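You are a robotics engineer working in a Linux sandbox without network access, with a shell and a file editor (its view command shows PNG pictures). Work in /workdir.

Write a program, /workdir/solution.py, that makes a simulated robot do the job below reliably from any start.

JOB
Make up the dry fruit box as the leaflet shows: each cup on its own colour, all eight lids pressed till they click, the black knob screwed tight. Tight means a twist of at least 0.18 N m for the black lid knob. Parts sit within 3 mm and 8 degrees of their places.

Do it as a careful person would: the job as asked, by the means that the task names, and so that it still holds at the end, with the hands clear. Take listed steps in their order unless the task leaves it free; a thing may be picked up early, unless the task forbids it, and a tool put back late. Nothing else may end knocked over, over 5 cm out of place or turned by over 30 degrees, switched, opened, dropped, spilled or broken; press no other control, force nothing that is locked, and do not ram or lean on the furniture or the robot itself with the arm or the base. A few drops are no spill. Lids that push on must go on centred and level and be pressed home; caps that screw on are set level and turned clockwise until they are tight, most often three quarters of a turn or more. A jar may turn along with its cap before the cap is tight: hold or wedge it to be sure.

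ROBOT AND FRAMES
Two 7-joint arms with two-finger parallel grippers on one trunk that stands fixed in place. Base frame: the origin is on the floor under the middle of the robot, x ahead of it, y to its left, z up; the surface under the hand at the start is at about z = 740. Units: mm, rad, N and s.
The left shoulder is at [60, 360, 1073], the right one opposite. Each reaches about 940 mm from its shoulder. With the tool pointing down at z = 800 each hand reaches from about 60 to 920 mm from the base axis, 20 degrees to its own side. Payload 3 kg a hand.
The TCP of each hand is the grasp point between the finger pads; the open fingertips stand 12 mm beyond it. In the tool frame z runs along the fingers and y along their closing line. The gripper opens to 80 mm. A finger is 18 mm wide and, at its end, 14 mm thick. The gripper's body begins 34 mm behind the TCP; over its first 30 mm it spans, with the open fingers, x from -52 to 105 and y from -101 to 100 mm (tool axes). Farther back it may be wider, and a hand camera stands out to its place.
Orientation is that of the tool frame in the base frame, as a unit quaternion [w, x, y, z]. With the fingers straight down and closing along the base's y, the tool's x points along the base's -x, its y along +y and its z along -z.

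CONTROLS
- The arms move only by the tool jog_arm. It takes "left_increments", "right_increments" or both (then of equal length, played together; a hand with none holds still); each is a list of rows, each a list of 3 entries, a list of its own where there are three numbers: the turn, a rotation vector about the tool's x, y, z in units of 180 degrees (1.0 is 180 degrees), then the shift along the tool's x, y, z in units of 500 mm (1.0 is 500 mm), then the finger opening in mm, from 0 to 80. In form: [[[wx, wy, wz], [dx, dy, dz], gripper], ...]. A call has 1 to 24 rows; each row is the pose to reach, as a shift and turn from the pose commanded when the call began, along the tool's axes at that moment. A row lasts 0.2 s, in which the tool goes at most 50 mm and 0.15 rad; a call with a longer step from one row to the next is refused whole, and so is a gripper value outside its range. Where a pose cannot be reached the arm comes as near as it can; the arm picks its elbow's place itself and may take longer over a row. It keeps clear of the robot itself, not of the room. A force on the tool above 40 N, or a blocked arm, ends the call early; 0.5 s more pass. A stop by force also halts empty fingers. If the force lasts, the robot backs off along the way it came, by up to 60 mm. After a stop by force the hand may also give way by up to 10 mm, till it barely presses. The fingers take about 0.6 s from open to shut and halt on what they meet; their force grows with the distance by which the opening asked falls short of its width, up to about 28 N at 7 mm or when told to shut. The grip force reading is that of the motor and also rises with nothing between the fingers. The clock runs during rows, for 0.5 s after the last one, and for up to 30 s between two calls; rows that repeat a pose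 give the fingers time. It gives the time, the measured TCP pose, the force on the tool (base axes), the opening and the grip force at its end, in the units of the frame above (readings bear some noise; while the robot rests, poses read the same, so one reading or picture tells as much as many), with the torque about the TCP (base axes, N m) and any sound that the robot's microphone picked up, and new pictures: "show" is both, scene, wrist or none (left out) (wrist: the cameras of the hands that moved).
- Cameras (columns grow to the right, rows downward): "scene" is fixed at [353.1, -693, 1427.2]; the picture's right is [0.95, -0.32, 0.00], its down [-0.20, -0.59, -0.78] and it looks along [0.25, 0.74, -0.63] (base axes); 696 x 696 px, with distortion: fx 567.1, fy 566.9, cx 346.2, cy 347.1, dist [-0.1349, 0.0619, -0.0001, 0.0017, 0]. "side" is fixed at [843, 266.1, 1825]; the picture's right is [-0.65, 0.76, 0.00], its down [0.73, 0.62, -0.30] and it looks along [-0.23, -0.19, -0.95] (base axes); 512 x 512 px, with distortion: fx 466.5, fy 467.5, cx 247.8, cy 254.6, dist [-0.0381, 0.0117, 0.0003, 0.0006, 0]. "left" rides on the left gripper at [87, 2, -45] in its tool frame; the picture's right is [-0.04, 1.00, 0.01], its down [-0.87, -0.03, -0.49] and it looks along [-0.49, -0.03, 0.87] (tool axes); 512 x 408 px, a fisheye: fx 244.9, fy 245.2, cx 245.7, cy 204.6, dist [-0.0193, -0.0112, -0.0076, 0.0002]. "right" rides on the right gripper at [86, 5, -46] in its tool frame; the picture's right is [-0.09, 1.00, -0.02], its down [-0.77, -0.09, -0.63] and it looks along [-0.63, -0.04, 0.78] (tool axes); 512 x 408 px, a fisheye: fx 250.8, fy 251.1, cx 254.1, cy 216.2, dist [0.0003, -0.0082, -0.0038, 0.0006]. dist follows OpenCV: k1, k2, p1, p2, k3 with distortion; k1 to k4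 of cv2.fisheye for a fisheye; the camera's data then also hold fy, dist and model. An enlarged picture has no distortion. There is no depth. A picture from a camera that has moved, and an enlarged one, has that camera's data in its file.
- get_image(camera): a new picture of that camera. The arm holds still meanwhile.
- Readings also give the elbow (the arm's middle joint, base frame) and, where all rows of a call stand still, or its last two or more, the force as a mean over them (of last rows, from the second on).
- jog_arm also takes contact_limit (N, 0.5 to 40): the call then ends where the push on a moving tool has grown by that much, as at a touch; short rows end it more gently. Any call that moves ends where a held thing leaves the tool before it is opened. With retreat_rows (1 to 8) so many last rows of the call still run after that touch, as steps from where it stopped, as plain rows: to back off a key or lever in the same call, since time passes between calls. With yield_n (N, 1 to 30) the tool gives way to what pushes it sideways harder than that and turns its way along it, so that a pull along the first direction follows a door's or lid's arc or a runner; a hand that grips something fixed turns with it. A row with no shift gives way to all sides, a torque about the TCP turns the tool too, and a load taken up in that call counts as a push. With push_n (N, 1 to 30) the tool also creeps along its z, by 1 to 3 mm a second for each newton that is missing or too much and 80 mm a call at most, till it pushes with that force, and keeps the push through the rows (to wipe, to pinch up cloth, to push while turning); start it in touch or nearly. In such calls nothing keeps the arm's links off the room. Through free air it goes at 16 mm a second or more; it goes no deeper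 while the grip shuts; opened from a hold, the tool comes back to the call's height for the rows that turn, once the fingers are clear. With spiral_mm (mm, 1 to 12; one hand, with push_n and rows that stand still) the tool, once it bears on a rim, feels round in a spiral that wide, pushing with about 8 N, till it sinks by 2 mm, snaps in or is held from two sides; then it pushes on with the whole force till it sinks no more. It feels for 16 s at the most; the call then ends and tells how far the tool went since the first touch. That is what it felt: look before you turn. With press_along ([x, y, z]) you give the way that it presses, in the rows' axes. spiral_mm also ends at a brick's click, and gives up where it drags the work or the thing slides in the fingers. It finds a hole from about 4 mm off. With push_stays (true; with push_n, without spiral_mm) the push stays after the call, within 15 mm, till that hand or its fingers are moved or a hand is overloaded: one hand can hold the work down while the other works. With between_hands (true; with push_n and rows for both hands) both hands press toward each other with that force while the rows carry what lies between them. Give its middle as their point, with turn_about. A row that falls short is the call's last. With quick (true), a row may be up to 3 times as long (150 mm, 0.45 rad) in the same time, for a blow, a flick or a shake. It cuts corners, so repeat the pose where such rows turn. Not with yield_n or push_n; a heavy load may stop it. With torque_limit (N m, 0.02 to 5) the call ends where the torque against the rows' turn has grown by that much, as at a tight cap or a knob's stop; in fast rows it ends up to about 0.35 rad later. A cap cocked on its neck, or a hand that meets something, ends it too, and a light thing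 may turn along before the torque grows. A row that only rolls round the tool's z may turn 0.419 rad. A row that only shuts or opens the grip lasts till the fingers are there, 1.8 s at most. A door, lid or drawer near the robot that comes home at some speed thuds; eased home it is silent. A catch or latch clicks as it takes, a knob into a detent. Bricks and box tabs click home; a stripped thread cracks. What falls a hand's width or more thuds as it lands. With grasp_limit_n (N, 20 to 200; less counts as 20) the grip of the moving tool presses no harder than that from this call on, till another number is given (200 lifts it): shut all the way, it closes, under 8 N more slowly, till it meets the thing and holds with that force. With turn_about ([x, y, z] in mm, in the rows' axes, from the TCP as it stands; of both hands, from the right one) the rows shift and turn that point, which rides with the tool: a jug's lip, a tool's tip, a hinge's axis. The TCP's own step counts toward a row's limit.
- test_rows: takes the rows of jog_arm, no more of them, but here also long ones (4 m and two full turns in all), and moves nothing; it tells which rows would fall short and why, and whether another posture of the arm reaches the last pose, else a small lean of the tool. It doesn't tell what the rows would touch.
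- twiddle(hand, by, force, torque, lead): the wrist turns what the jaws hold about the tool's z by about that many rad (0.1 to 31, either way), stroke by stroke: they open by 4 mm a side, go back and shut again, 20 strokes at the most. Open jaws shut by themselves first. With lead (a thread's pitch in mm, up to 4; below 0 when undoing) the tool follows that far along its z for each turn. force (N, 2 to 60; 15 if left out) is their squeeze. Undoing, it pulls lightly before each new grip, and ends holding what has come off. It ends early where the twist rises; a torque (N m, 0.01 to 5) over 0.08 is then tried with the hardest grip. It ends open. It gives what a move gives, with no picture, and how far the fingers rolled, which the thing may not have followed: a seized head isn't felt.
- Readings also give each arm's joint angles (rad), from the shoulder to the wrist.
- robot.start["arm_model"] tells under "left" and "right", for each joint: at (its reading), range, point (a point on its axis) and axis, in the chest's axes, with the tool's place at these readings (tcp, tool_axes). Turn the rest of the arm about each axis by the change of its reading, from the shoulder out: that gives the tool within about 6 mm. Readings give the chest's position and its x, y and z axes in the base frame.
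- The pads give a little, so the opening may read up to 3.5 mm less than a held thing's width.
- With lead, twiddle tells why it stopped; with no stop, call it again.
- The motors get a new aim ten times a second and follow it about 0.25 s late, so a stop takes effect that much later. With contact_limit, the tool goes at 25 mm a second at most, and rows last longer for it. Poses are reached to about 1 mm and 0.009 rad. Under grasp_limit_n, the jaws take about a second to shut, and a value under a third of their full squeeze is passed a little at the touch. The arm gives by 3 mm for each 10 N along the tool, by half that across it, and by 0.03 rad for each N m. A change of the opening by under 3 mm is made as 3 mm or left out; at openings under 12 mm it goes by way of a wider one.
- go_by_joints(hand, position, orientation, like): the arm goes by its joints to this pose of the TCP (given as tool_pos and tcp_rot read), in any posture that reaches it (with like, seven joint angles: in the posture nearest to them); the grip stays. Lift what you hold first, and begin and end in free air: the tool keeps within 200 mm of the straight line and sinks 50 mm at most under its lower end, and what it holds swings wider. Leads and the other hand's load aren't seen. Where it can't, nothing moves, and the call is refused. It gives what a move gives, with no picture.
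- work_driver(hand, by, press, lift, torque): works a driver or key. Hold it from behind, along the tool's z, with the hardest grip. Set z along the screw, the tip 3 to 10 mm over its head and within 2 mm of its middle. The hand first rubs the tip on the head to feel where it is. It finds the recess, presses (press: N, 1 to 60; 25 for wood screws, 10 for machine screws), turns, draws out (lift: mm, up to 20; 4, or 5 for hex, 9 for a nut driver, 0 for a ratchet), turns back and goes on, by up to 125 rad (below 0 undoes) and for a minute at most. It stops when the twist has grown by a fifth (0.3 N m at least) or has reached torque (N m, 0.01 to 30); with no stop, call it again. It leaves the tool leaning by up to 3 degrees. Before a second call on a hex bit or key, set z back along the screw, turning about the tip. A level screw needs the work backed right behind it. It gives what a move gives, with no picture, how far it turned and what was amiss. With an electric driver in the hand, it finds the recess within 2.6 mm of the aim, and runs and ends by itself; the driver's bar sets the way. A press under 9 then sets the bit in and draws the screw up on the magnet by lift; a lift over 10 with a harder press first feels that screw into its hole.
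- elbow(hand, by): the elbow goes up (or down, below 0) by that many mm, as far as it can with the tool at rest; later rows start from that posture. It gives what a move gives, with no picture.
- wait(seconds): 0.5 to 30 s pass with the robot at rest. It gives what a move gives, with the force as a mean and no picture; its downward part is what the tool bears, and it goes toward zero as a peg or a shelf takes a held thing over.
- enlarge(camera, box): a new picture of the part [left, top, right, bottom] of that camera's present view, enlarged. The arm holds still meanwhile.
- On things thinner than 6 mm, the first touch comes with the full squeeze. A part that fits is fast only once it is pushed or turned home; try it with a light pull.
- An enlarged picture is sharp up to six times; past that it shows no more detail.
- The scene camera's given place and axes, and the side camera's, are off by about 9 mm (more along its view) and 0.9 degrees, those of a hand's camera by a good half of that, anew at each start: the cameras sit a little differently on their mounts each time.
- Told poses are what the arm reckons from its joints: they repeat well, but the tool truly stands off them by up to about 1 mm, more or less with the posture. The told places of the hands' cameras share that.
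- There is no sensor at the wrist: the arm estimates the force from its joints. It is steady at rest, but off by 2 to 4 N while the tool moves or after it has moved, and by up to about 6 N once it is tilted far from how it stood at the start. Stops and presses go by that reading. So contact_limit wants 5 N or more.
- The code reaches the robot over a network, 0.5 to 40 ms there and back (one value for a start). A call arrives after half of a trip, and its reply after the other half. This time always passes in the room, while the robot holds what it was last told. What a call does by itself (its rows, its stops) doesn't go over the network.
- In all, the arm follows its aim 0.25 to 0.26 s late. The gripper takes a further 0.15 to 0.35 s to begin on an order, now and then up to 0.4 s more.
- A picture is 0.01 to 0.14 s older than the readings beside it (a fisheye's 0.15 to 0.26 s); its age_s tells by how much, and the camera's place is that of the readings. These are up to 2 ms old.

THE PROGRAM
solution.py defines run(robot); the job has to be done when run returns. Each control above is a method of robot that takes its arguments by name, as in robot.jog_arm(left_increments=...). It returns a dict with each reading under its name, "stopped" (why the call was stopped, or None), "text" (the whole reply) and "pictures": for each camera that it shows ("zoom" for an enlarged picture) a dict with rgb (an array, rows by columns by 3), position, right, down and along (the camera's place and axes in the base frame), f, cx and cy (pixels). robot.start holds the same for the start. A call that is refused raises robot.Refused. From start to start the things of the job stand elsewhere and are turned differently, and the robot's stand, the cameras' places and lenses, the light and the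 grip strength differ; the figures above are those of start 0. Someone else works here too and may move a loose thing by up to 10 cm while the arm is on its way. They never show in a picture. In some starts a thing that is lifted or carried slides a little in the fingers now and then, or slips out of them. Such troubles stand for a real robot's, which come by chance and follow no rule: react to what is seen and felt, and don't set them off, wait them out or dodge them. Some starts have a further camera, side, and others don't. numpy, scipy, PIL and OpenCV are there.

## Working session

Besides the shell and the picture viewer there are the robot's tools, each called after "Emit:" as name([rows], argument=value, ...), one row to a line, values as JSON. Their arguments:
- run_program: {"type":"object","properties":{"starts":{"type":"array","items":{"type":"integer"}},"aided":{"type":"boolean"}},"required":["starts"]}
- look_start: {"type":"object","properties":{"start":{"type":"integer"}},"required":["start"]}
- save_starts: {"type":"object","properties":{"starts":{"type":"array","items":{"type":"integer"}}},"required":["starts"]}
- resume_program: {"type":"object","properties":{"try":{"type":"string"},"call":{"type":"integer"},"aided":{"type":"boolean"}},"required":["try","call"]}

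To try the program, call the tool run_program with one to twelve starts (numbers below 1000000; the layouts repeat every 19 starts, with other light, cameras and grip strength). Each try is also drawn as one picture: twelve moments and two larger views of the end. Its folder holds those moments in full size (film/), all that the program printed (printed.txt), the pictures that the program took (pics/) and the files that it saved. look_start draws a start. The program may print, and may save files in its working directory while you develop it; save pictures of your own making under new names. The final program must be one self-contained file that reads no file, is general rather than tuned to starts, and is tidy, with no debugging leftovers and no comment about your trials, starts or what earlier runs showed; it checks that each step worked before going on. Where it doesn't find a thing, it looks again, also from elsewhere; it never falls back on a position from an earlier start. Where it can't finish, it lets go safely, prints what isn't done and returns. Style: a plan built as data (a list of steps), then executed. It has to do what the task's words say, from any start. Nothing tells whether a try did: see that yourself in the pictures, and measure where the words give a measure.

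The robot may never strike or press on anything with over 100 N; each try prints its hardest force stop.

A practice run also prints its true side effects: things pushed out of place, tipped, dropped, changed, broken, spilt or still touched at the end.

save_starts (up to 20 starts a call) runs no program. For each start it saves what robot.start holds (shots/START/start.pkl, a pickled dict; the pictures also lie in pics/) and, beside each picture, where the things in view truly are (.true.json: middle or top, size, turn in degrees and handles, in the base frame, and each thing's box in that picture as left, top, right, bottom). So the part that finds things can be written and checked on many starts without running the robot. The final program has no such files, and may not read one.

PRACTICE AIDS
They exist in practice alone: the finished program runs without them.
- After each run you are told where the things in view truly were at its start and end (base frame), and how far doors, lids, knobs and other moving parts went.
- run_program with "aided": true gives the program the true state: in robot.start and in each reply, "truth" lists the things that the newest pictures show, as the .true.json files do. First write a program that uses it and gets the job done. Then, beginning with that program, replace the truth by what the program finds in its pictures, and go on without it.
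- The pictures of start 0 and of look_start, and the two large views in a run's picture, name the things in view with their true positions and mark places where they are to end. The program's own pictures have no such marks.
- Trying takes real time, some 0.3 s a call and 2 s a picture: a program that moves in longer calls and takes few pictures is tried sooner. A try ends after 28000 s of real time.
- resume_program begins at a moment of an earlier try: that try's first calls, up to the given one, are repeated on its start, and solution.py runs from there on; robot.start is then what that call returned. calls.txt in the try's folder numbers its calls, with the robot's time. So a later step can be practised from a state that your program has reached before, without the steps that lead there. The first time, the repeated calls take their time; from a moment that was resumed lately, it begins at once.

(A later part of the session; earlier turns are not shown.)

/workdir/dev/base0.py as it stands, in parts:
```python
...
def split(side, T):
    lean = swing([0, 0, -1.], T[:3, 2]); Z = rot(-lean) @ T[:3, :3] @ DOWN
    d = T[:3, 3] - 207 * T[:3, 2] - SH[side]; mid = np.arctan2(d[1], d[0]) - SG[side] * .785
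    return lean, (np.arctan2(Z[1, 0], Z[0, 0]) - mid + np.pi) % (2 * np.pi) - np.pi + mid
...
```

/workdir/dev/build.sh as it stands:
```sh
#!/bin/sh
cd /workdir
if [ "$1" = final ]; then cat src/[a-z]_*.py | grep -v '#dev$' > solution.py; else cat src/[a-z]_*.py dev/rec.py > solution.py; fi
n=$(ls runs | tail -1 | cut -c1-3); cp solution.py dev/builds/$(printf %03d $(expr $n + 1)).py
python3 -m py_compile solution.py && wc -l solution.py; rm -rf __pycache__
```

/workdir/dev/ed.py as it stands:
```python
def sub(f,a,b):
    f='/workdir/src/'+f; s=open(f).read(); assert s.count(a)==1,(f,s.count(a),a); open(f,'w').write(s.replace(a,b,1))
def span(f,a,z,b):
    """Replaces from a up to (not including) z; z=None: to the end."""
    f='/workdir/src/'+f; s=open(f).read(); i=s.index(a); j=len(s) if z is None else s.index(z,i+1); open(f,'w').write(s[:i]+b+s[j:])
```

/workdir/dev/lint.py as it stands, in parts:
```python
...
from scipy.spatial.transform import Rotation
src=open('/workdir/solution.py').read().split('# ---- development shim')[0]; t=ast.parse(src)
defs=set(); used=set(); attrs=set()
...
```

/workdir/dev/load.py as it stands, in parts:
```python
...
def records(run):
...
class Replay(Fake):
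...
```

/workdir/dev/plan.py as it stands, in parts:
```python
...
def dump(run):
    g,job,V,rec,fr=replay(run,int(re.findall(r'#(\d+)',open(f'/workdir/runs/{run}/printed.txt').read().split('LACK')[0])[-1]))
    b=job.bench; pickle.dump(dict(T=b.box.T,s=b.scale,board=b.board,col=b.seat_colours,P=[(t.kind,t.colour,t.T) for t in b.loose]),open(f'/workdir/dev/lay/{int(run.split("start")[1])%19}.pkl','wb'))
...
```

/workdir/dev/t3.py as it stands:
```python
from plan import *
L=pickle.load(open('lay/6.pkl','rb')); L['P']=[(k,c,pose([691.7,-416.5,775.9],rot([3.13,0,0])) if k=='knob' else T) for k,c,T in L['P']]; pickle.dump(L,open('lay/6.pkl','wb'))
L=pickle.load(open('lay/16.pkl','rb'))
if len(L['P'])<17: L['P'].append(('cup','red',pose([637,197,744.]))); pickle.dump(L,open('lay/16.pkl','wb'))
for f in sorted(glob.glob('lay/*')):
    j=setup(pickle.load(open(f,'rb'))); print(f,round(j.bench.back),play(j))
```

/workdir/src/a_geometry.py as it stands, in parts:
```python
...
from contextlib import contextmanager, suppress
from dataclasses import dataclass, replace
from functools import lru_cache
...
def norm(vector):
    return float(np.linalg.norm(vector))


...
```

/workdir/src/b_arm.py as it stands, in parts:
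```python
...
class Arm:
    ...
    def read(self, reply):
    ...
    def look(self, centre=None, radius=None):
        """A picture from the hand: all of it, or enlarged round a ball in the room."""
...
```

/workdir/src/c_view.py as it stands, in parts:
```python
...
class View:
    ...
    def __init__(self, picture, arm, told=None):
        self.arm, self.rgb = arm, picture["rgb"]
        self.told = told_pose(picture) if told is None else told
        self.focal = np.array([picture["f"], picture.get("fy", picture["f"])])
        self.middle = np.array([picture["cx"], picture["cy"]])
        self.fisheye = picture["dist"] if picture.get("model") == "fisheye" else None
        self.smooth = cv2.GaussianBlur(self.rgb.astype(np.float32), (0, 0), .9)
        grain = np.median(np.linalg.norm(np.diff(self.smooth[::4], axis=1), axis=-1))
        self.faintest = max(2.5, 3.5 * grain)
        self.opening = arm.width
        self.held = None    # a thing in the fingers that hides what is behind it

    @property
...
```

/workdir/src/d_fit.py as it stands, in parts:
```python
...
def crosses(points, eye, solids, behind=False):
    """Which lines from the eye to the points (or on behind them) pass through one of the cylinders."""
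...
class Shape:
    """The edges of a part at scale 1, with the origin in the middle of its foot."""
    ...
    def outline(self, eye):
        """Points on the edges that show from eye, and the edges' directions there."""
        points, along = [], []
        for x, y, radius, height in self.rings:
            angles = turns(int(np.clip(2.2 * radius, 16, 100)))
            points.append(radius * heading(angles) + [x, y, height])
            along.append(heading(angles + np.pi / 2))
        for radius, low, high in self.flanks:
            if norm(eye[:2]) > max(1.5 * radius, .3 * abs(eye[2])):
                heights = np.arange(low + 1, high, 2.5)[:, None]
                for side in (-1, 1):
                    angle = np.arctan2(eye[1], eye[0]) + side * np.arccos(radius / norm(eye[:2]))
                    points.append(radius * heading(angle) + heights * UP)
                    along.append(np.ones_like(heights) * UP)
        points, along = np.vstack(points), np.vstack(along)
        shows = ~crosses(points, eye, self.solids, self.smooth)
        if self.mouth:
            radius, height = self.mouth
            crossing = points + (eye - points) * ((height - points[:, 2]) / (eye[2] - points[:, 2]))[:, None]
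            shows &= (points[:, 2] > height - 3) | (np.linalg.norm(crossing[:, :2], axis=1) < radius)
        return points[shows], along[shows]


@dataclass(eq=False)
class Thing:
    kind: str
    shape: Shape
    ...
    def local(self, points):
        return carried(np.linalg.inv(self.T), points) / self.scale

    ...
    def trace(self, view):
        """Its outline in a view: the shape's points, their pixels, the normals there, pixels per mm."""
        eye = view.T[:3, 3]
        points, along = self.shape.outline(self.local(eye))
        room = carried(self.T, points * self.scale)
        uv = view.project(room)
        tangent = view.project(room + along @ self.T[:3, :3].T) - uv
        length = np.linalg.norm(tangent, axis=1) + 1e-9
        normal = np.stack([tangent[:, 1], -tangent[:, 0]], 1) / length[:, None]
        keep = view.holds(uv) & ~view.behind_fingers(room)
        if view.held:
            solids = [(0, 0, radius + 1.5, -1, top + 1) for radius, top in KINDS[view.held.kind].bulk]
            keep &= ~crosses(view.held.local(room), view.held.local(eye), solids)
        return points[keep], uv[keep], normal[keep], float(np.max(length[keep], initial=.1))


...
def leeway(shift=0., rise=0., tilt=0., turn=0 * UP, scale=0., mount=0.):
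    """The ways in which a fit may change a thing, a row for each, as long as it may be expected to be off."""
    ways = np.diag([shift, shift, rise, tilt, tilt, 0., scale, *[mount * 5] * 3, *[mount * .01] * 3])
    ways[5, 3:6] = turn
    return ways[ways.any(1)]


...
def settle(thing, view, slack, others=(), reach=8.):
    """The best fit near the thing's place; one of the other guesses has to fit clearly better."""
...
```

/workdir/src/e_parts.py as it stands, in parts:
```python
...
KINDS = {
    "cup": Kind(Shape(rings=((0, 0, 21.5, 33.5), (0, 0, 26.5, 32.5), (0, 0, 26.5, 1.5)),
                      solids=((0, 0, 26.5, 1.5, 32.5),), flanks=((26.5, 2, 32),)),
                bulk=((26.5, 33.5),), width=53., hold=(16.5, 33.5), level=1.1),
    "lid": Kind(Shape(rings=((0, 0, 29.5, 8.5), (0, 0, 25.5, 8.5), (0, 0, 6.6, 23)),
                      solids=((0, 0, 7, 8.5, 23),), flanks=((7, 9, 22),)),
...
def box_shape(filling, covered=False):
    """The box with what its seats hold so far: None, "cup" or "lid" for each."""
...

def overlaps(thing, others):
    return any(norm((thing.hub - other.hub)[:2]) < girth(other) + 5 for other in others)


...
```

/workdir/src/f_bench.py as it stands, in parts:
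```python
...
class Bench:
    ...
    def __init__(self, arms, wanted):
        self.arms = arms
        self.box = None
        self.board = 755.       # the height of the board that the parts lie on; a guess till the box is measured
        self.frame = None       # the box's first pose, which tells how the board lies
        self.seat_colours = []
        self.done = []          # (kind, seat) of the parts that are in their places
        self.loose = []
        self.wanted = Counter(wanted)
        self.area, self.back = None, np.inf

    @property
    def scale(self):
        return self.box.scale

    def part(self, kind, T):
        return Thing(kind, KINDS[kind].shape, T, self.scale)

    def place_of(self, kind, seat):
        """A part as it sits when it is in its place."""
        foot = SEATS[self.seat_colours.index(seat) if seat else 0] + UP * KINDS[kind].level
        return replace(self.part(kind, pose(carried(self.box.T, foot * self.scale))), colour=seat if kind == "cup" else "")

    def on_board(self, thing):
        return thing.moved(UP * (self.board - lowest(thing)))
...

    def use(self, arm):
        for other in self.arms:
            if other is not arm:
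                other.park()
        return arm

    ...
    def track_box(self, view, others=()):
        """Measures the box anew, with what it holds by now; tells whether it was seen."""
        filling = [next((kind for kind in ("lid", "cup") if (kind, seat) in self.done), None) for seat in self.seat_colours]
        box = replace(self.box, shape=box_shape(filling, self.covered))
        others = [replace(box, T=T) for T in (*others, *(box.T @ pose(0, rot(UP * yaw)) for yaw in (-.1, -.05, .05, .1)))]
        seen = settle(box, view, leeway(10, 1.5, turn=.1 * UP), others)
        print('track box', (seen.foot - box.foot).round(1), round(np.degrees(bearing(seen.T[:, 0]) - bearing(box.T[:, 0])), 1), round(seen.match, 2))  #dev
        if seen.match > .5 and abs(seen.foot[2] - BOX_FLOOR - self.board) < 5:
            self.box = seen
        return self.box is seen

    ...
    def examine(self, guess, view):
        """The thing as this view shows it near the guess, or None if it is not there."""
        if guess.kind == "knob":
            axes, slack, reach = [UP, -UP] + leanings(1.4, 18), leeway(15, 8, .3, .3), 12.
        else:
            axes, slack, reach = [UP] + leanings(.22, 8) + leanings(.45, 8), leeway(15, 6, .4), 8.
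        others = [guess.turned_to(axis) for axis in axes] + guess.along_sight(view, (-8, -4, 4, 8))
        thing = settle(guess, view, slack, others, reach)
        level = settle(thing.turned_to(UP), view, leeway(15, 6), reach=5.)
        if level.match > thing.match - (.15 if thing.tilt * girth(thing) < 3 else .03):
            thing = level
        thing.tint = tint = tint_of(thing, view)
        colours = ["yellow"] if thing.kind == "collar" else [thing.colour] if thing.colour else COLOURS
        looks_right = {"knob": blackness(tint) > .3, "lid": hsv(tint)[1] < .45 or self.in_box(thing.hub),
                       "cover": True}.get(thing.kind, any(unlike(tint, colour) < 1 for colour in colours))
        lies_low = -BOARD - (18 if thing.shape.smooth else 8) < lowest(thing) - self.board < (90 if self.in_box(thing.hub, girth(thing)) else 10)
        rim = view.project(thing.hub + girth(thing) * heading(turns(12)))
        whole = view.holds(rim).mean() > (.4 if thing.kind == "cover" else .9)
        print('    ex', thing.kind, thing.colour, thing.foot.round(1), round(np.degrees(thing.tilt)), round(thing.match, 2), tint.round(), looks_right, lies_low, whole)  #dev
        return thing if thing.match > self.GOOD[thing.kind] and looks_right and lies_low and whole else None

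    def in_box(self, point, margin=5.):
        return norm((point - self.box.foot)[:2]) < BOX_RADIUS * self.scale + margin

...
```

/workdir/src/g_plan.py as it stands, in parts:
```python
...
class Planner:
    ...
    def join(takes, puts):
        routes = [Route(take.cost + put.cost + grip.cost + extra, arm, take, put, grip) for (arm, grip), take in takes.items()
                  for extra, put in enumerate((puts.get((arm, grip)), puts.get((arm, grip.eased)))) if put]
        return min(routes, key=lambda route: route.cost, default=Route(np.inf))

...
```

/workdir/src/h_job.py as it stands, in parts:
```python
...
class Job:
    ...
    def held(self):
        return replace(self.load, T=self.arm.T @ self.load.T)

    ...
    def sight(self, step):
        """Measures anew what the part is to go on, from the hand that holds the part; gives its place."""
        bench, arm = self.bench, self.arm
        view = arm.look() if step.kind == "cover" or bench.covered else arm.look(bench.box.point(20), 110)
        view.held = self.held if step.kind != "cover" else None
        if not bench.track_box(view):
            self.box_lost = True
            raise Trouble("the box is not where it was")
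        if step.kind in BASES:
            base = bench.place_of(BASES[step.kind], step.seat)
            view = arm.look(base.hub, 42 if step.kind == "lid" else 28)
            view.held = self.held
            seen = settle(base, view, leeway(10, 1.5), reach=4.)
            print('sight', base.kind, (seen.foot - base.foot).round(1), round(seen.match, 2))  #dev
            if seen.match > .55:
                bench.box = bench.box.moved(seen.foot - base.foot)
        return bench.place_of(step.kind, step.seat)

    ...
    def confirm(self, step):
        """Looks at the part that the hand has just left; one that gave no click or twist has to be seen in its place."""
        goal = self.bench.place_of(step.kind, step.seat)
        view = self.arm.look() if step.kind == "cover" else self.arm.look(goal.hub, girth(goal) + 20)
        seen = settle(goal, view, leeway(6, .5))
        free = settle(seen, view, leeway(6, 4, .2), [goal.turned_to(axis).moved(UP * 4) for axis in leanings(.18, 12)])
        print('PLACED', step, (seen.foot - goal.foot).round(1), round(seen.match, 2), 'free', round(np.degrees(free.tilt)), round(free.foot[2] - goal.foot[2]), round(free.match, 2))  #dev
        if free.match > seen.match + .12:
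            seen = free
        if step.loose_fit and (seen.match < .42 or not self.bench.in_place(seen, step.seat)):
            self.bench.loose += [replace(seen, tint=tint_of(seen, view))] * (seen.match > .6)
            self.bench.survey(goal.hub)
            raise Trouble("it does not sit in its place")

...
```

View /workdir/dev/a.png

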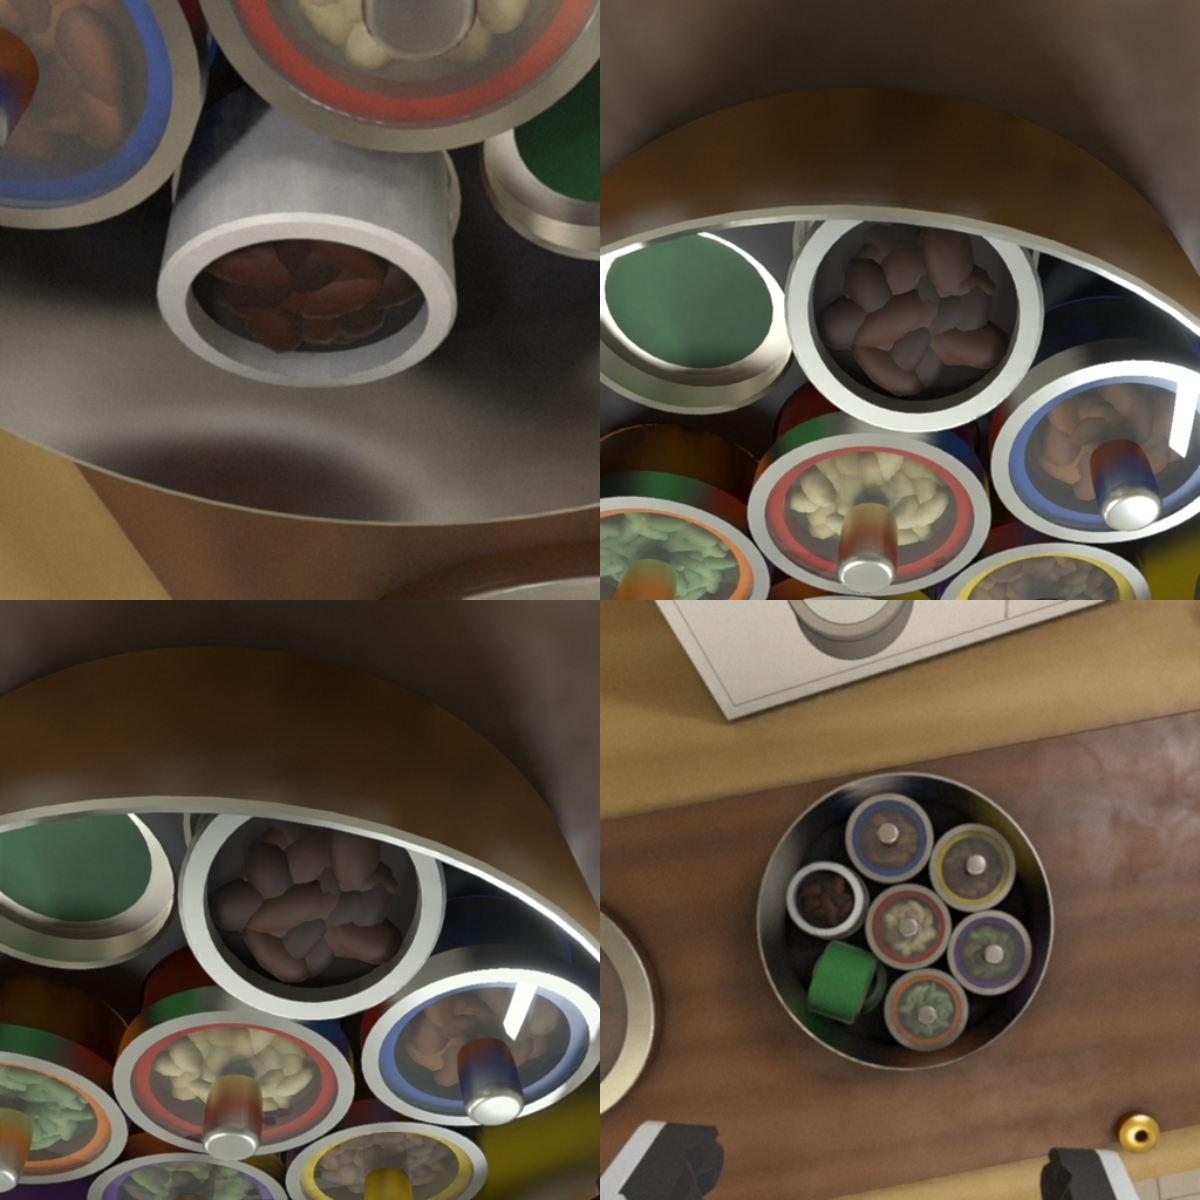

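```bash
cd /workdir/dev; python3 - <<'EOF'
from ed import *
sub('d_fit.py','''        points, along = np.vstack(points), np.vstack(along)
        shows = ~crosses(points, eye, self.solids, self.smooth)
        if self.mouth:
            radius, height = self.mouth
            crossing = points + (eye - points) * ((height - points[:, 2]) / (eye[2] - points[:, 2]))[:, None]
            shows &= (points[:, 2] > height - 3) | (np.linalg.norm(crossing[:, :2], axis=1) < radius)
        return points[shows], along[shows]
''','''        points, along = np.vstack(points), np.vstack(along)
        shows = ~self.hides(points, eye)
        return points[shows], along[shows]

    def hides(self, points, eye):
        hidden = crosses(points, eye, self.solids, self.smooth)
        if self.mouth:
            radius, height = self.mouth
            crossing = points + (eye - points) * ((height - points[:, 2]) / (eye[2] - points[:, 2]))[:, None]
            hidden |= (points[:, 2] < height - 3) & (np.linalg.norm(crossing[:, :2], axis=1) > radius)
        return hidden
''')
sub('d_fit.py','''        if view.held:
            solids = [(0, 0, radius + 1.5, -1, top + 1) for radius, top in KINDS[view.held.kind].bulk]
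            keep &= ~crosses(view.held.local(room), view.held.local(eye), solids)
''','''        for screen in view.screens:
            keep &= ~screen.shape.hides(screen.local(room), screen.local(eye))
''')
sub('c_view.py','''        self.held = None    # a thing in the fingers that hides what is behind it
''','''        self.screens = ()   # things that hide what is behind them

    def past(self, *screens):
        view = copy(self)
        view.screens = screens
        return view
''')
sub('a_geometry.py','from dataclasses','from copy import copy\nfrom dataclasses')
sub('e_parts.py','''def overlaps(''','''def as_block(thing):
    solids = [(0, 0, radius + 1.5, -1, top + 1) for radius, top in KINDS[thing.kind].bulk]
    return replace(thing, shape=Shape((), tuple(solids)))


def overlaps(''')
sub('f_bench.py','''    def use(self, arm):''','''    @property
    def filled_box(self):
        filling = [next((kind for kind in ("lid", "cup") if (kind, seat) in self.done), None) for seat in self.seat_colours]
        return replace(self.box, shape=box_shape(filling, self.covered))

    def use(self, arm):''')
sub('f_bench.py','''        filling = [next((kind for kind in ("lid", "cup") if (kind, seat) in self.done), None) for seat in self.seat_colours]
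        box = replace(self.box, shape=box_shape(filling, self.covered))
        others''','''        box = self.filled_box
        others''')
sub('f_bench.py','''        """The thing as this view shows it near the guess, or None if it is not there."""
''','''        """The thing as this view shows it near the guess, or None if it is not there."""
        if self.in_box(guess.hub):
            view = view.past(self.filled_box)
''')
sub('h_job.py','''        view.held = self.held if step.kind != "cover" else None
        if not bench.track_box(view):''','''        if not bench.track_box(view if step.kind == "cover" else view.past(as_block(self.held))):''')
sub('h_job.py','''            view = arm.look(base.hub, 42 if step.kind == "lid" else 28)
            view.held = self.held
''','''            view = arm.look(base.hub, 42 if step.kind == "lid" else 28).past(as_block(self.held), bench.filled_box)
''')
sub('h_job.py','''        seen = settle(goal, view, leeway(6, .5))''','''        view = view.past(self.bench.filled_box)
        seen = settle(goal, view, leeway(6, .5))''')
EOF
grep -n "\.held = " ../src/*; python3 lint.py
cat > t8.py <<'EOF'
"""Re-runs confirm of the current source on all recorded confirm views of runs."""
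from load import *
import io,contextlib,types
G={}; m=types.ModuleType('new'); sys.modules['new']=m; G=m.__dict__; src(G)
for rn in sys.argv[1:]:
    rec=records(rn); code=open(f'/workdir/dev/builds/{rn[:3]}.py').read().split('# ---- development shim')[0]
    m=types.ModuleType('sol'); sys.modules['sol']=m; g=m.__dict__; exec(compile(code,'sol','exec'),g)
    rb=Replay(rec); old=g['Job'].confirm; out=[]
    def confirm(s,step):
        n=rb.n; j=G['Job'](rb); b=j.bench
        for k in ('board','frame','seat_colours','done'): setattr(b,k,getattr(s.bench,k))
        b.box=G['Thing']('box',None,s.bench.box.T,s.bench.scale); b.survey=lambda *a:0
        for a,o in zip(j.arms,s.arms):
            a.__dict__.update(o.__dict__)
            if o is s.arm: j.arm=a
        f=io.StringIO()
        with contextlib.redirect_stdout(f):
            try: j.confirm(G['Step'](step.kind,step.seat,step.finish))
            except G['Trouble'] as e: print('!!!')
        t=f.getvalue(); rb.n=n
        out.append(step.kind[:3]+step.seat[:1]+' '+' '.join(re.search(r'\] (.*)',t,re.S)[1].replace('free','f').split()))
        old(s,step)
    g['Job'].confirm=confirm
    try:
        with contextlib.redirect_stdout(io.StringIO()): g['run'](rb)
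    except End as e: print(e)
    print(rn,' | '.join(out))
EOF
(python3 t8.py 017_start25 017_start7 017_start12 > o1.txt 2>&1 & python3 t8.py 017_start9 017_start11 017_start13 > o2.txt 2>&1; wait); cat o1.txt o2.txt
```

```text
undefined set()
attrs {'jog_arm', 'b64decode', 'Refused', 'get_image', 'enlarge', 'loads'}
unused {'slip_on', '_', 'run', '__init__', 'screw_on', 'click_on', '__str__', 'set_in'}
017_start25 cupr 0.86 f 0 1 0.87 | lidr 0.98 f 0 0 0.98 | cupb 0.96 f 0 0 0.96 | cupy 0.9 f 0 0 0.89 | lidb 0.99 f 0 0 0.99 | lidy 0.94 f 0 0 0.92 | cupp 0.82 f 0 1 0.85 | cupo 0.87 f 0 1 0.85 | lidp 0.97 f 1 2 0.97 | lido 0.98 f 0 0 0.97 | cupw 0.44 f 12 3 0.87 !!! | cupg 0.89 f 0 0 0.9 | lidw 0.91 f 0 1 0.9 | lidg 0.99 f 0 1 0.99 | cov 0.93 f 0 1 0.89 | col 0.9 f 0 0 0.88
017_start7 cupr 0.88 f 0 0 0.87 | lidr 0.99 f 0 0 0.99 | cupb 0.94 f 0 1 0.94 | cupy 0.96 f 0 0 0.96 | lidb 0.95 f 0 0 0.95 | lidy 0.97 f 0 0 0.96 | cupp 0.86 f 0 1 0.87 | cupo 0.95 f 0 2 0.98 | lidp 0.96 f 1 1 0.97 | lido 0.98 f 1 1 0.98 | cupw 0.99 f 0 2 0.99 | cupg 0.82 f 0 1 0.82 | lidw 0.93 f 0 0 0.93 | lidg 0.92 f 0 0 0.92 | cov 0.92 f 0 1 0.91 | col 0.91 f 0 0 0.91 | kno 1.0 f 0 0 0.98
017_start12 cupr 0.86 f 0 0 0.85 | lidr 0.98 f 0 0 0.98 | cupb 0.96 f 0 0 0.96 | cupy 0.98 f 0 1 0.98 | lidb 0.96 f 0 0 0.97 | lidy 0.93 f 0 0 0.92 | cupp 0.93 f 0 1 0.96 | cupo 0.95 f 0 2 0.94 | lidp 0.99 f 1 0 0.99 | lido 0.98 f 1 1 0.98 | cupw 0.92 f 0 1 0.93 | cupg 0.82 f 0 1 0.82 | lidw 0.94 f 0 0 0.93 | lidg 0.94 f 0 0 0.93 | cov 0.89 f 0 1 0.89 | col 0.92 f 0 0 0.92 | kno 0.97 f 0 0 0.97
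017_start9 cupr 0.9 f 0 0 0.9 | lidr 0.98 f 0 0 0.98 | cupb 0.97 f 0 0 0.94 | cupy 0.97 f 0 0 0.97 | lidb 0.95 f 0 0 0.95 | lidy 0.95 f 0 0 0.95 | cupp 0.88 f 0 1 0.87 | cupo 0.94 f 0 1 0.95 | lidp 0.97 f 0 1 0.98 | lido 0.96 f 1 1 0.96 | cupw 0.95 f 0 2 0.96 | cupg 0.88 f 0 0 0.91 | lidw 0.88 f 0 0 0.89 | lidg 0.96 f 0 1 0.96 | cov 0.89 f 0 1 0.88 | col 0.92 f 0 0 0.91 | kno 0.95 f 0 -1 0.95
017_start11 cupr 0.9 f 0 1 0.89 | lidr 0.98 f 0 0 0.98 | cupb 0.91 f 0 0 0.91 | cupy 0.91 f 0 0 0.91 | lidb 0.94 f 0 0 0.95 | lidy 0.95 f 0 0 0.95 | cupp 0.88 f 0 1 0.87 | cupo 0.96 f 0 1 0.95 | lidp 0.99 f 0 0 0.99 | lido 0.96 f 1 1 0.96 | cupw 0.88 f 0 0 0.88 | cupg 0.78 f 0 1 0.78 | lidw 0.88 f 0 0 0.88 | lidg 0.96 f 0 1 0.96 | cov 0.95 f 0 2 0.91 | col 0.92 f 0 0 0.92 | kno 1.0 f 0 0 1.0
017_start13 cupr 0.88 f 0 0 0.88 | lidr 0.95 f 0 0 0.95 | cupb 0.97 f 0 0 0.97 | cupy 0.85 f 0 0 0.85 | lidb 0.96 f 0 0 0.97 | lidy 0.97 f 0 0 0.97 | cupp 0.89 f 1 1 0.92 | cupo 0.97 f 0 1 0.97 | lidp 0.98 f 0 0 0.98 | lido 0.95 f 0 0 0.95 | cupw 0.93 f 0 0 0.93 | cupg 0.74 f 6 1 0.79 | lidw 0.85 f 0 0 0.85 | lidg 0.96 f 0 1 0.97 | cov 0.88 f 0 1 0.87 | col 0.95 f 0 0 0.95 | kno 0.95 f 0 0 0.95
```

```bash
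cd /workdir/dev; python3 - <<'EOF'
from ed import *
sub('h_job.py','seen.match < .42 or','seen.match < .55 or')
EOF
cat > t9.py <<'EOF'
from plan import *
for r in sys.argv[1:]: dump(r)
EOF
(python3 t9.py 017_start7 017_start9 017_start11 017_start12 & python3 t9.py 017_start13 017_start14 017_start18; wait); time python3 t3.py
```

```text
lay/0.pkl 147 []
lay/1.pkl 121 []
lay/10.pkl 131 []
lay/11.pkl 150 []
lay/12.pkl 145 []
lay/13.pkl 139 []
lay/14.pkl 148 []
lay/15.pkl 154 []
lay/16.pkl 123 []
lay/17.pkl 168 ['lidy@830,-5:Tl9(p0.8 g27/39)>r0(p0.0 g42/5)']
lay/18.pkl 150 ['cupo@804,-230:Tr6(p-0.1 g23/3) 15s']
lay/2.pkl 150 []
lay/3.pkl 155 ['knob@718,-405:r11(p-1.6 g29/91)>l7(p1.2 g90/72)>l0(p0.0 g84/20)']
lay/4.pkl 154 []
lay/5.pkl 135 []
lay/6.pkl 217 ['knob@692,-416:r17(p2.8 g10/86)>l8(p1.2 g117/96)>l0(p0.0 g94/18)']
lay/7.pkl 161 []
lay/8.pkl 140 []
lay/9.pkl 132 []
real	5m43.171s
user	5m43.271s
sys	0m0.040s
```

```bash
cd /workdir; dev/build.sh; python3 -c "
for s in (101,107,112,98): print(s,s%19)"
```

```text
1603 solution.py
101 6
107 12
112 17
98 3
```

Emit:
run_program(starts=[101,107,112,98])

```text
start 101: the program ran to its end; ended at 1132 s after 678 calls; force stops 0; side effects: none; picture: runs/019_start101/film.png
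truly, at the start (base frame, mm): red cashew cup middle [612.0, -334.0, 774.0], turned -6.0 degrees; blue almond cup middle [446.0, -395.0, 774.0], turned -165.0 degrees; yellow raisin cup middle [414.0, -283.0, 774.0], turned 158.0 degrees; purple pistachio cup middle [502.0, -229.0, 774.0], turned 39.0 degrees; orange cardamom cup middle [474.0, -299.0, 774.0], turned -13.0 degrees; green melon seed cup middle [352.0, -437.0, 774.0], turned 28.0 degrees; white date cup middle [528.0, -482.0, 774.0], turned 109.0 degrees; brass knob collar middle [353.0, -191.0, 763.0], turned 29.0 degrees; small clear cup lid middle [663.0, 10.0, 769.0], turned -39.0 degrees; small clear cup lid middle [597.0, 43.0, 769.0], turned 38.0 degrees; small clear cup lid middle [523.0, 285.0, 769.0], turned 12.0 degrees; small clear cup lid middle [497.0, 194.0, 769.0], turned 81.0 degrees; small clear cup lid middle [488.0, 115.0, 769.0], turned 123.0 degrees; small clear cup lid middle [464.0, 9.0, 769.0], turned 51.0 degrees; small clear cup lid middle [323.0, -302.0, 769.0], turned -170.0 degrees; large window lid middle [639.0, 178.0, 773.0], turned 83.0 degrees
truly, at the end (base frame, mm): red cashew cup middle [579.0, -99.0, 777.0], turned 0.0 degrees; blue almond cup middle [634.0, -115.0, 777.0], turned 173.0 degrees; yellow raisin cup middle [594.0, -155.0, 777.0], turned 98.0 degrees; purple pistachio cup middle [538.0, -139.0, 777.0], turned 138.0 degrees; orange cardamom cup middle [524.0, -84.0, 777.0], turned -43.0 degrees; green melon seed cup middle [565.0, -43.0, 777.0], turned 12.0 degrees; white date cup middle [620.0, -58.0, 777.0], turned 168.0 degrees; brass knob collar middle [579.0, -99.0, 824.0], turned 35.0 degrees; small clear cup lid middle [579.0, -99.0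, 799.0], turned -60.0 degrees; small clear cup lid middle [634.0, -115.0, 799.0], turned -13.0 degrees; small clear cup lid middle [565.0, -43.0, 799.0], turned -42.0 degrees; small clear cup lid middle [524.0, -84.0, 799.0], turned 96.0 degrees; small clear cup lid middle [538.0, -139.0, 799.0], turned 129.0 degrees; small clear cup lid middle [594.0, -155.0, 799.0], turned 35.0 degrees; small clear cup lid middle [620.0, -58.0, 799.0], turned -138.0 degrees; large window lid middle [579.0, -99.0, 822.0], turned 80.0 degrees

start 107: the program ran to its end; ended at 874 s after 429 calls; force stops 0; side effects: none; picture: runs/019_start107/film.png
truly, at the start (base frame, mm): red cashew cup middle [671.0, -255.0, 761.0], turned -171.0 degrees; blue almond cup middle [833.0, 83.0, 761.0], turned -164.0 degrees; yellow raisin cup middle [687.0, -178.0, 761.0], turned 92.0 degrees; purple pistachio cup middle [649.0, 395.0, 761.0], turned -111.0 degrees; orange cardamom cup middle [557.0, -42.0, 761.0], turned 100.0 degrees; green melon seed cup middle [726.0, -330.0, 761.0], turned -179.0 degrees; white date cup middle [668.0, -439.0, 761.0], turned 173.0 degrees; brass knob collar middle [509.0, -103.0, 749.0], turned -94.0 degrees; small clear cup lid middle [634.0, 189.0, 756.0], turned -6.0 degrees; small clear cup lid middle [745.0, 130.0, 756.0], turned -132.0 degrees; small clear cup lid middle [573.0, -207.0, 756.0], turned -80.0 degrees; small clear cup lid middle [639.0, 277.0, 756.0], turned 78.0 degrees; small clear cup lid middle [786.0, -239.0, 756.0], turned -158.0 degrees; small clear cup lid middle [577.0, 82.0, 756.0], turned -150.0 degrees; small clear cup lid middle [745.0, -407.0, 756.0], turned -122.0 degrees; large window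 lid middle [800.0, 269.0, 760.0], turned 170.0 degrees
truly, at the end (base frame, mm): red cashew cup middle [732.0, -38.0, 765.0], turned 156.0 degrees; blue almond cup middle [795.0, -53.0, 765.0], turned -111.0 degrees; yellow raisin cup middle [751.0, -101.0, 765.0], turned -112.0 degrees; purple pistachio cup middle [687.0, -85.0, 765.0], turned -74.0 degrees; orange cardamom cup middle [669.0, -22.0, 765.0], turned 83.0 degrees; green melon seed cup middle [714.0, 25.0, 765.0], turned -74.0 degrees; white date cup middle [778.0, 9.0, 765.0], turned -137.0 degrees; brass knob collar middle [732.0, -38.0, 818.0], turned -95.0 degrees; small clear cup lid middle [669.0, -22.0, 789.0], turned 1.0 degrees; small clear cup lid middle [732.0, -38.0, 789.0], turned -53.0 degrees; small clear cup lid middle [687.0, -85.0, 789.0], turned -80.0 degrees; small clear cup lid middle [778.0, 9.0, 789.0], turned 92.0 degrees; small clear cup lid middle [751.0, -101.0, 789.0], turned -158.0 degrees; small clear cup lid middle [795.0, -53.0, 789.0], turned -126.0 degrees; small clear cup lid middle [714.0, 25.0, 789.0], turned -152.0 degrees; large window lid middle [732.0, -38.0, 815.0], turned 168.0 degrees

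start 112: the program ran to its end; ended at 888 s after 419 calls; force stops 0; side effects: none; picture: runs/019_start112/film.png
truly, at the start (base frame, mm): red cashew cup middle [711.0, -537.0, 768.0], turned 10.0 degrees; blue almond cup middle [804.0, -363.0, 768.0], turned 165.0 degrees; yellow raisin cup middle [588.0, -248.0, 768.0], turned 16.0 degrees; purple pistachio cup middle [507.0, -377.0, 768.0], turned -35.0 degrees; orange cardamom cup middle [805.0, -439.0, 765.0], turned -5.0 degrees; green melon seed cup middle [659.0, -348.0, 768.0], turned -135.0 degrees; white date cup middle [594.0, -521.0, 768.0], turned 170.0 degrees; brass knob collar middle [576.0, -180.0, 757.0], turned 160.0 degrees; small clear cup lid middle [831.0, -4.0, 763.0], turned 137.0 degrees; small clear cup lid middle [755.0, 10.0, 763.0], turned -98.0 degrees; small clear cup lid middle [617.0, 256.0, 762.0], turned 81.0 degrees; small clear cup lid middle [644.0, 149.0, 763.0], turned 170.0 degrees; small clear cup lid middle [639.0, 57.0, 763.0], turned 10.0 degrees; small clear cup lid middle [625.0, -21.0, 763.0], turned 70.0 degrees; small clear cup lid middle [536.0, -97.0, 761.0], turned 170.0 degrees; large window lid middle [819.0, 156.0, 768.0], turned 14.0 degrees
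truly, at the end (base frame, mm): red cashew cup middle [736.0, -137.0, 772.0], turned 15.0 degrees; blue almond cup middle [801.0, -150.0, 772.0], turned -158.0 degrees; yellow raisin cup middle [758.0, -199.0, 772.0], turned 109.0 degrees; purple pistachio cup middle [694.0, -187.0, 772.0], turned 0.0 degrees; orange cardamom cup middle [672.0, -125.0, 772.0], turned 168.0 degrees; green melon seed cup middle [715.0, -75.0, 772.0], turned -21.0 degrees; white date cup middle [779.0, -88.0, 772.0], turned -130.0 degrees; brass knob collar middle [737.0, -138.0, 826.0], turned 162.0 degrees; small clear cup lid middle [758.0, -199.0, 797.0], turned 147.0 degrees; small clear cup lid middle [736.0, -137.0, 797.0], turned -34.0 degrees; small clear cup lid middle [715.0, -75.0, 797.0], turned 54.0 degrees; small clear cup lid middle [779.0, -88.0, 797.0], turned 171.0 degrees; small clear cup lid middle [672.0, -125.0, 797.0], turned -11.0 degrees; small clear cup lid middle [801.0, -150.0, 797.0], turned 101.0 degrees; small clear cup lid middle [694.0, -187.0, 797.0], turned -171.0 degrees; large window lid middle [736.0, -137.0, 823.0], turned -16.0 degrees

start 98: the program ran to its end; ended at 915 s after 454 calls; force stops 0; side effects: none; picture: runs/019_start98/film.png
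truly, at the start (base frame, mm): red cashew cup middle [717.0, -178.0, 762.0], turned 136.0 degrees; blue almond cup middle [371.0, 467.0, 762.0], turned -99.0 degrees; yellow raisin cup middle [511.0, -274.0, 762.0], turned 118.0 degrees; purple pistachio cup middle [440.0, -146.0, 762.0], turned 69.0 degrees; orange cardamom cup middle [582.0, -145.0, 762.0], turned 152.0 degrees; green melon seed cup middle [417.0, 43.0, 762.0], turned -49.0 degrees; white date cup middle [653.0, -136.0, 762.0], turned -91.0 degrees; brass knob collar middle [434.0, -314.0, 746.0], turned 88.0 degrees; small clear cup lid middle [602.0, 278.0, 757.0], turned -1.0 degrees; small clear cup lid middle [530.0, 271.0, 757.0], turned -121.0 degrees; small clear cup lid middle [601.0, -235.0, 757.0], turned -46.0 degrees; small clear cup lid middle [394.0, 339.0, 757.0], turned 37.0 degrees; small clear cup lid middle [443.0, 270.0, 757.0], turned 109.0 degrees; small clear cup lid middle [426.0, 198.0, 757.0], turned -10.0 degrees; small clear cup lid middle [620.0, -26.0, 757.0], turned -34.0 degrees; large window lid middle [546.0, 423.0, 761.0], turned 157.0 degrees
truly, at the end (base frame, mm): red cashew cup middle [570.0, 115.0, 766.0], turned 142.0 degrees; blue almond cup middle [634.0, 123.0, 766.0], turned -18.0 degrees; yellow raisin cup middle [608.0, 64.0, 766.0], turned 78.0 degrees; purple pistachio cup middle [545.0, 57.0, 766.0], turned 120.0 degrees; orange cardamom cup middle [508.0, 108.0, 766.0], turned 144.0 degrees; green melon seed cup middle [533.0, 167.0, 766.0], turned -99.0 degrees; white date cup middle [596.0, 173.0, 766.0], turned -29.0 degrees; brass knob collar middle [571.0, 116.0, 818.0], turned 172.0 degrees; small clear cup lid middle [608.0,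 64.0, 790.0], turned 92.0 degrees; small clear cup lid middle [634.0, 123.0, 790.0], turned -56.0 degrees; small clear cup lid middle [533.0, 167.0, 790.0], turned -58.0 degrees; small clear cup lid middle [596.0, 173.0, 790.0], turned 22.0 degrees; small clear cup lid middle [508.0, 108.0, 790.0], turned 121.0 degrees; small clear cup lid middle [545.0, 57.0, 790.0], turned 24.0 degrees; small clear cup lid middle [570.0, 115.0, 790.0], turned -127.0 degrees; large window lid middle [571.0, 115.0, 815.0], turned 152.0 degrees
```

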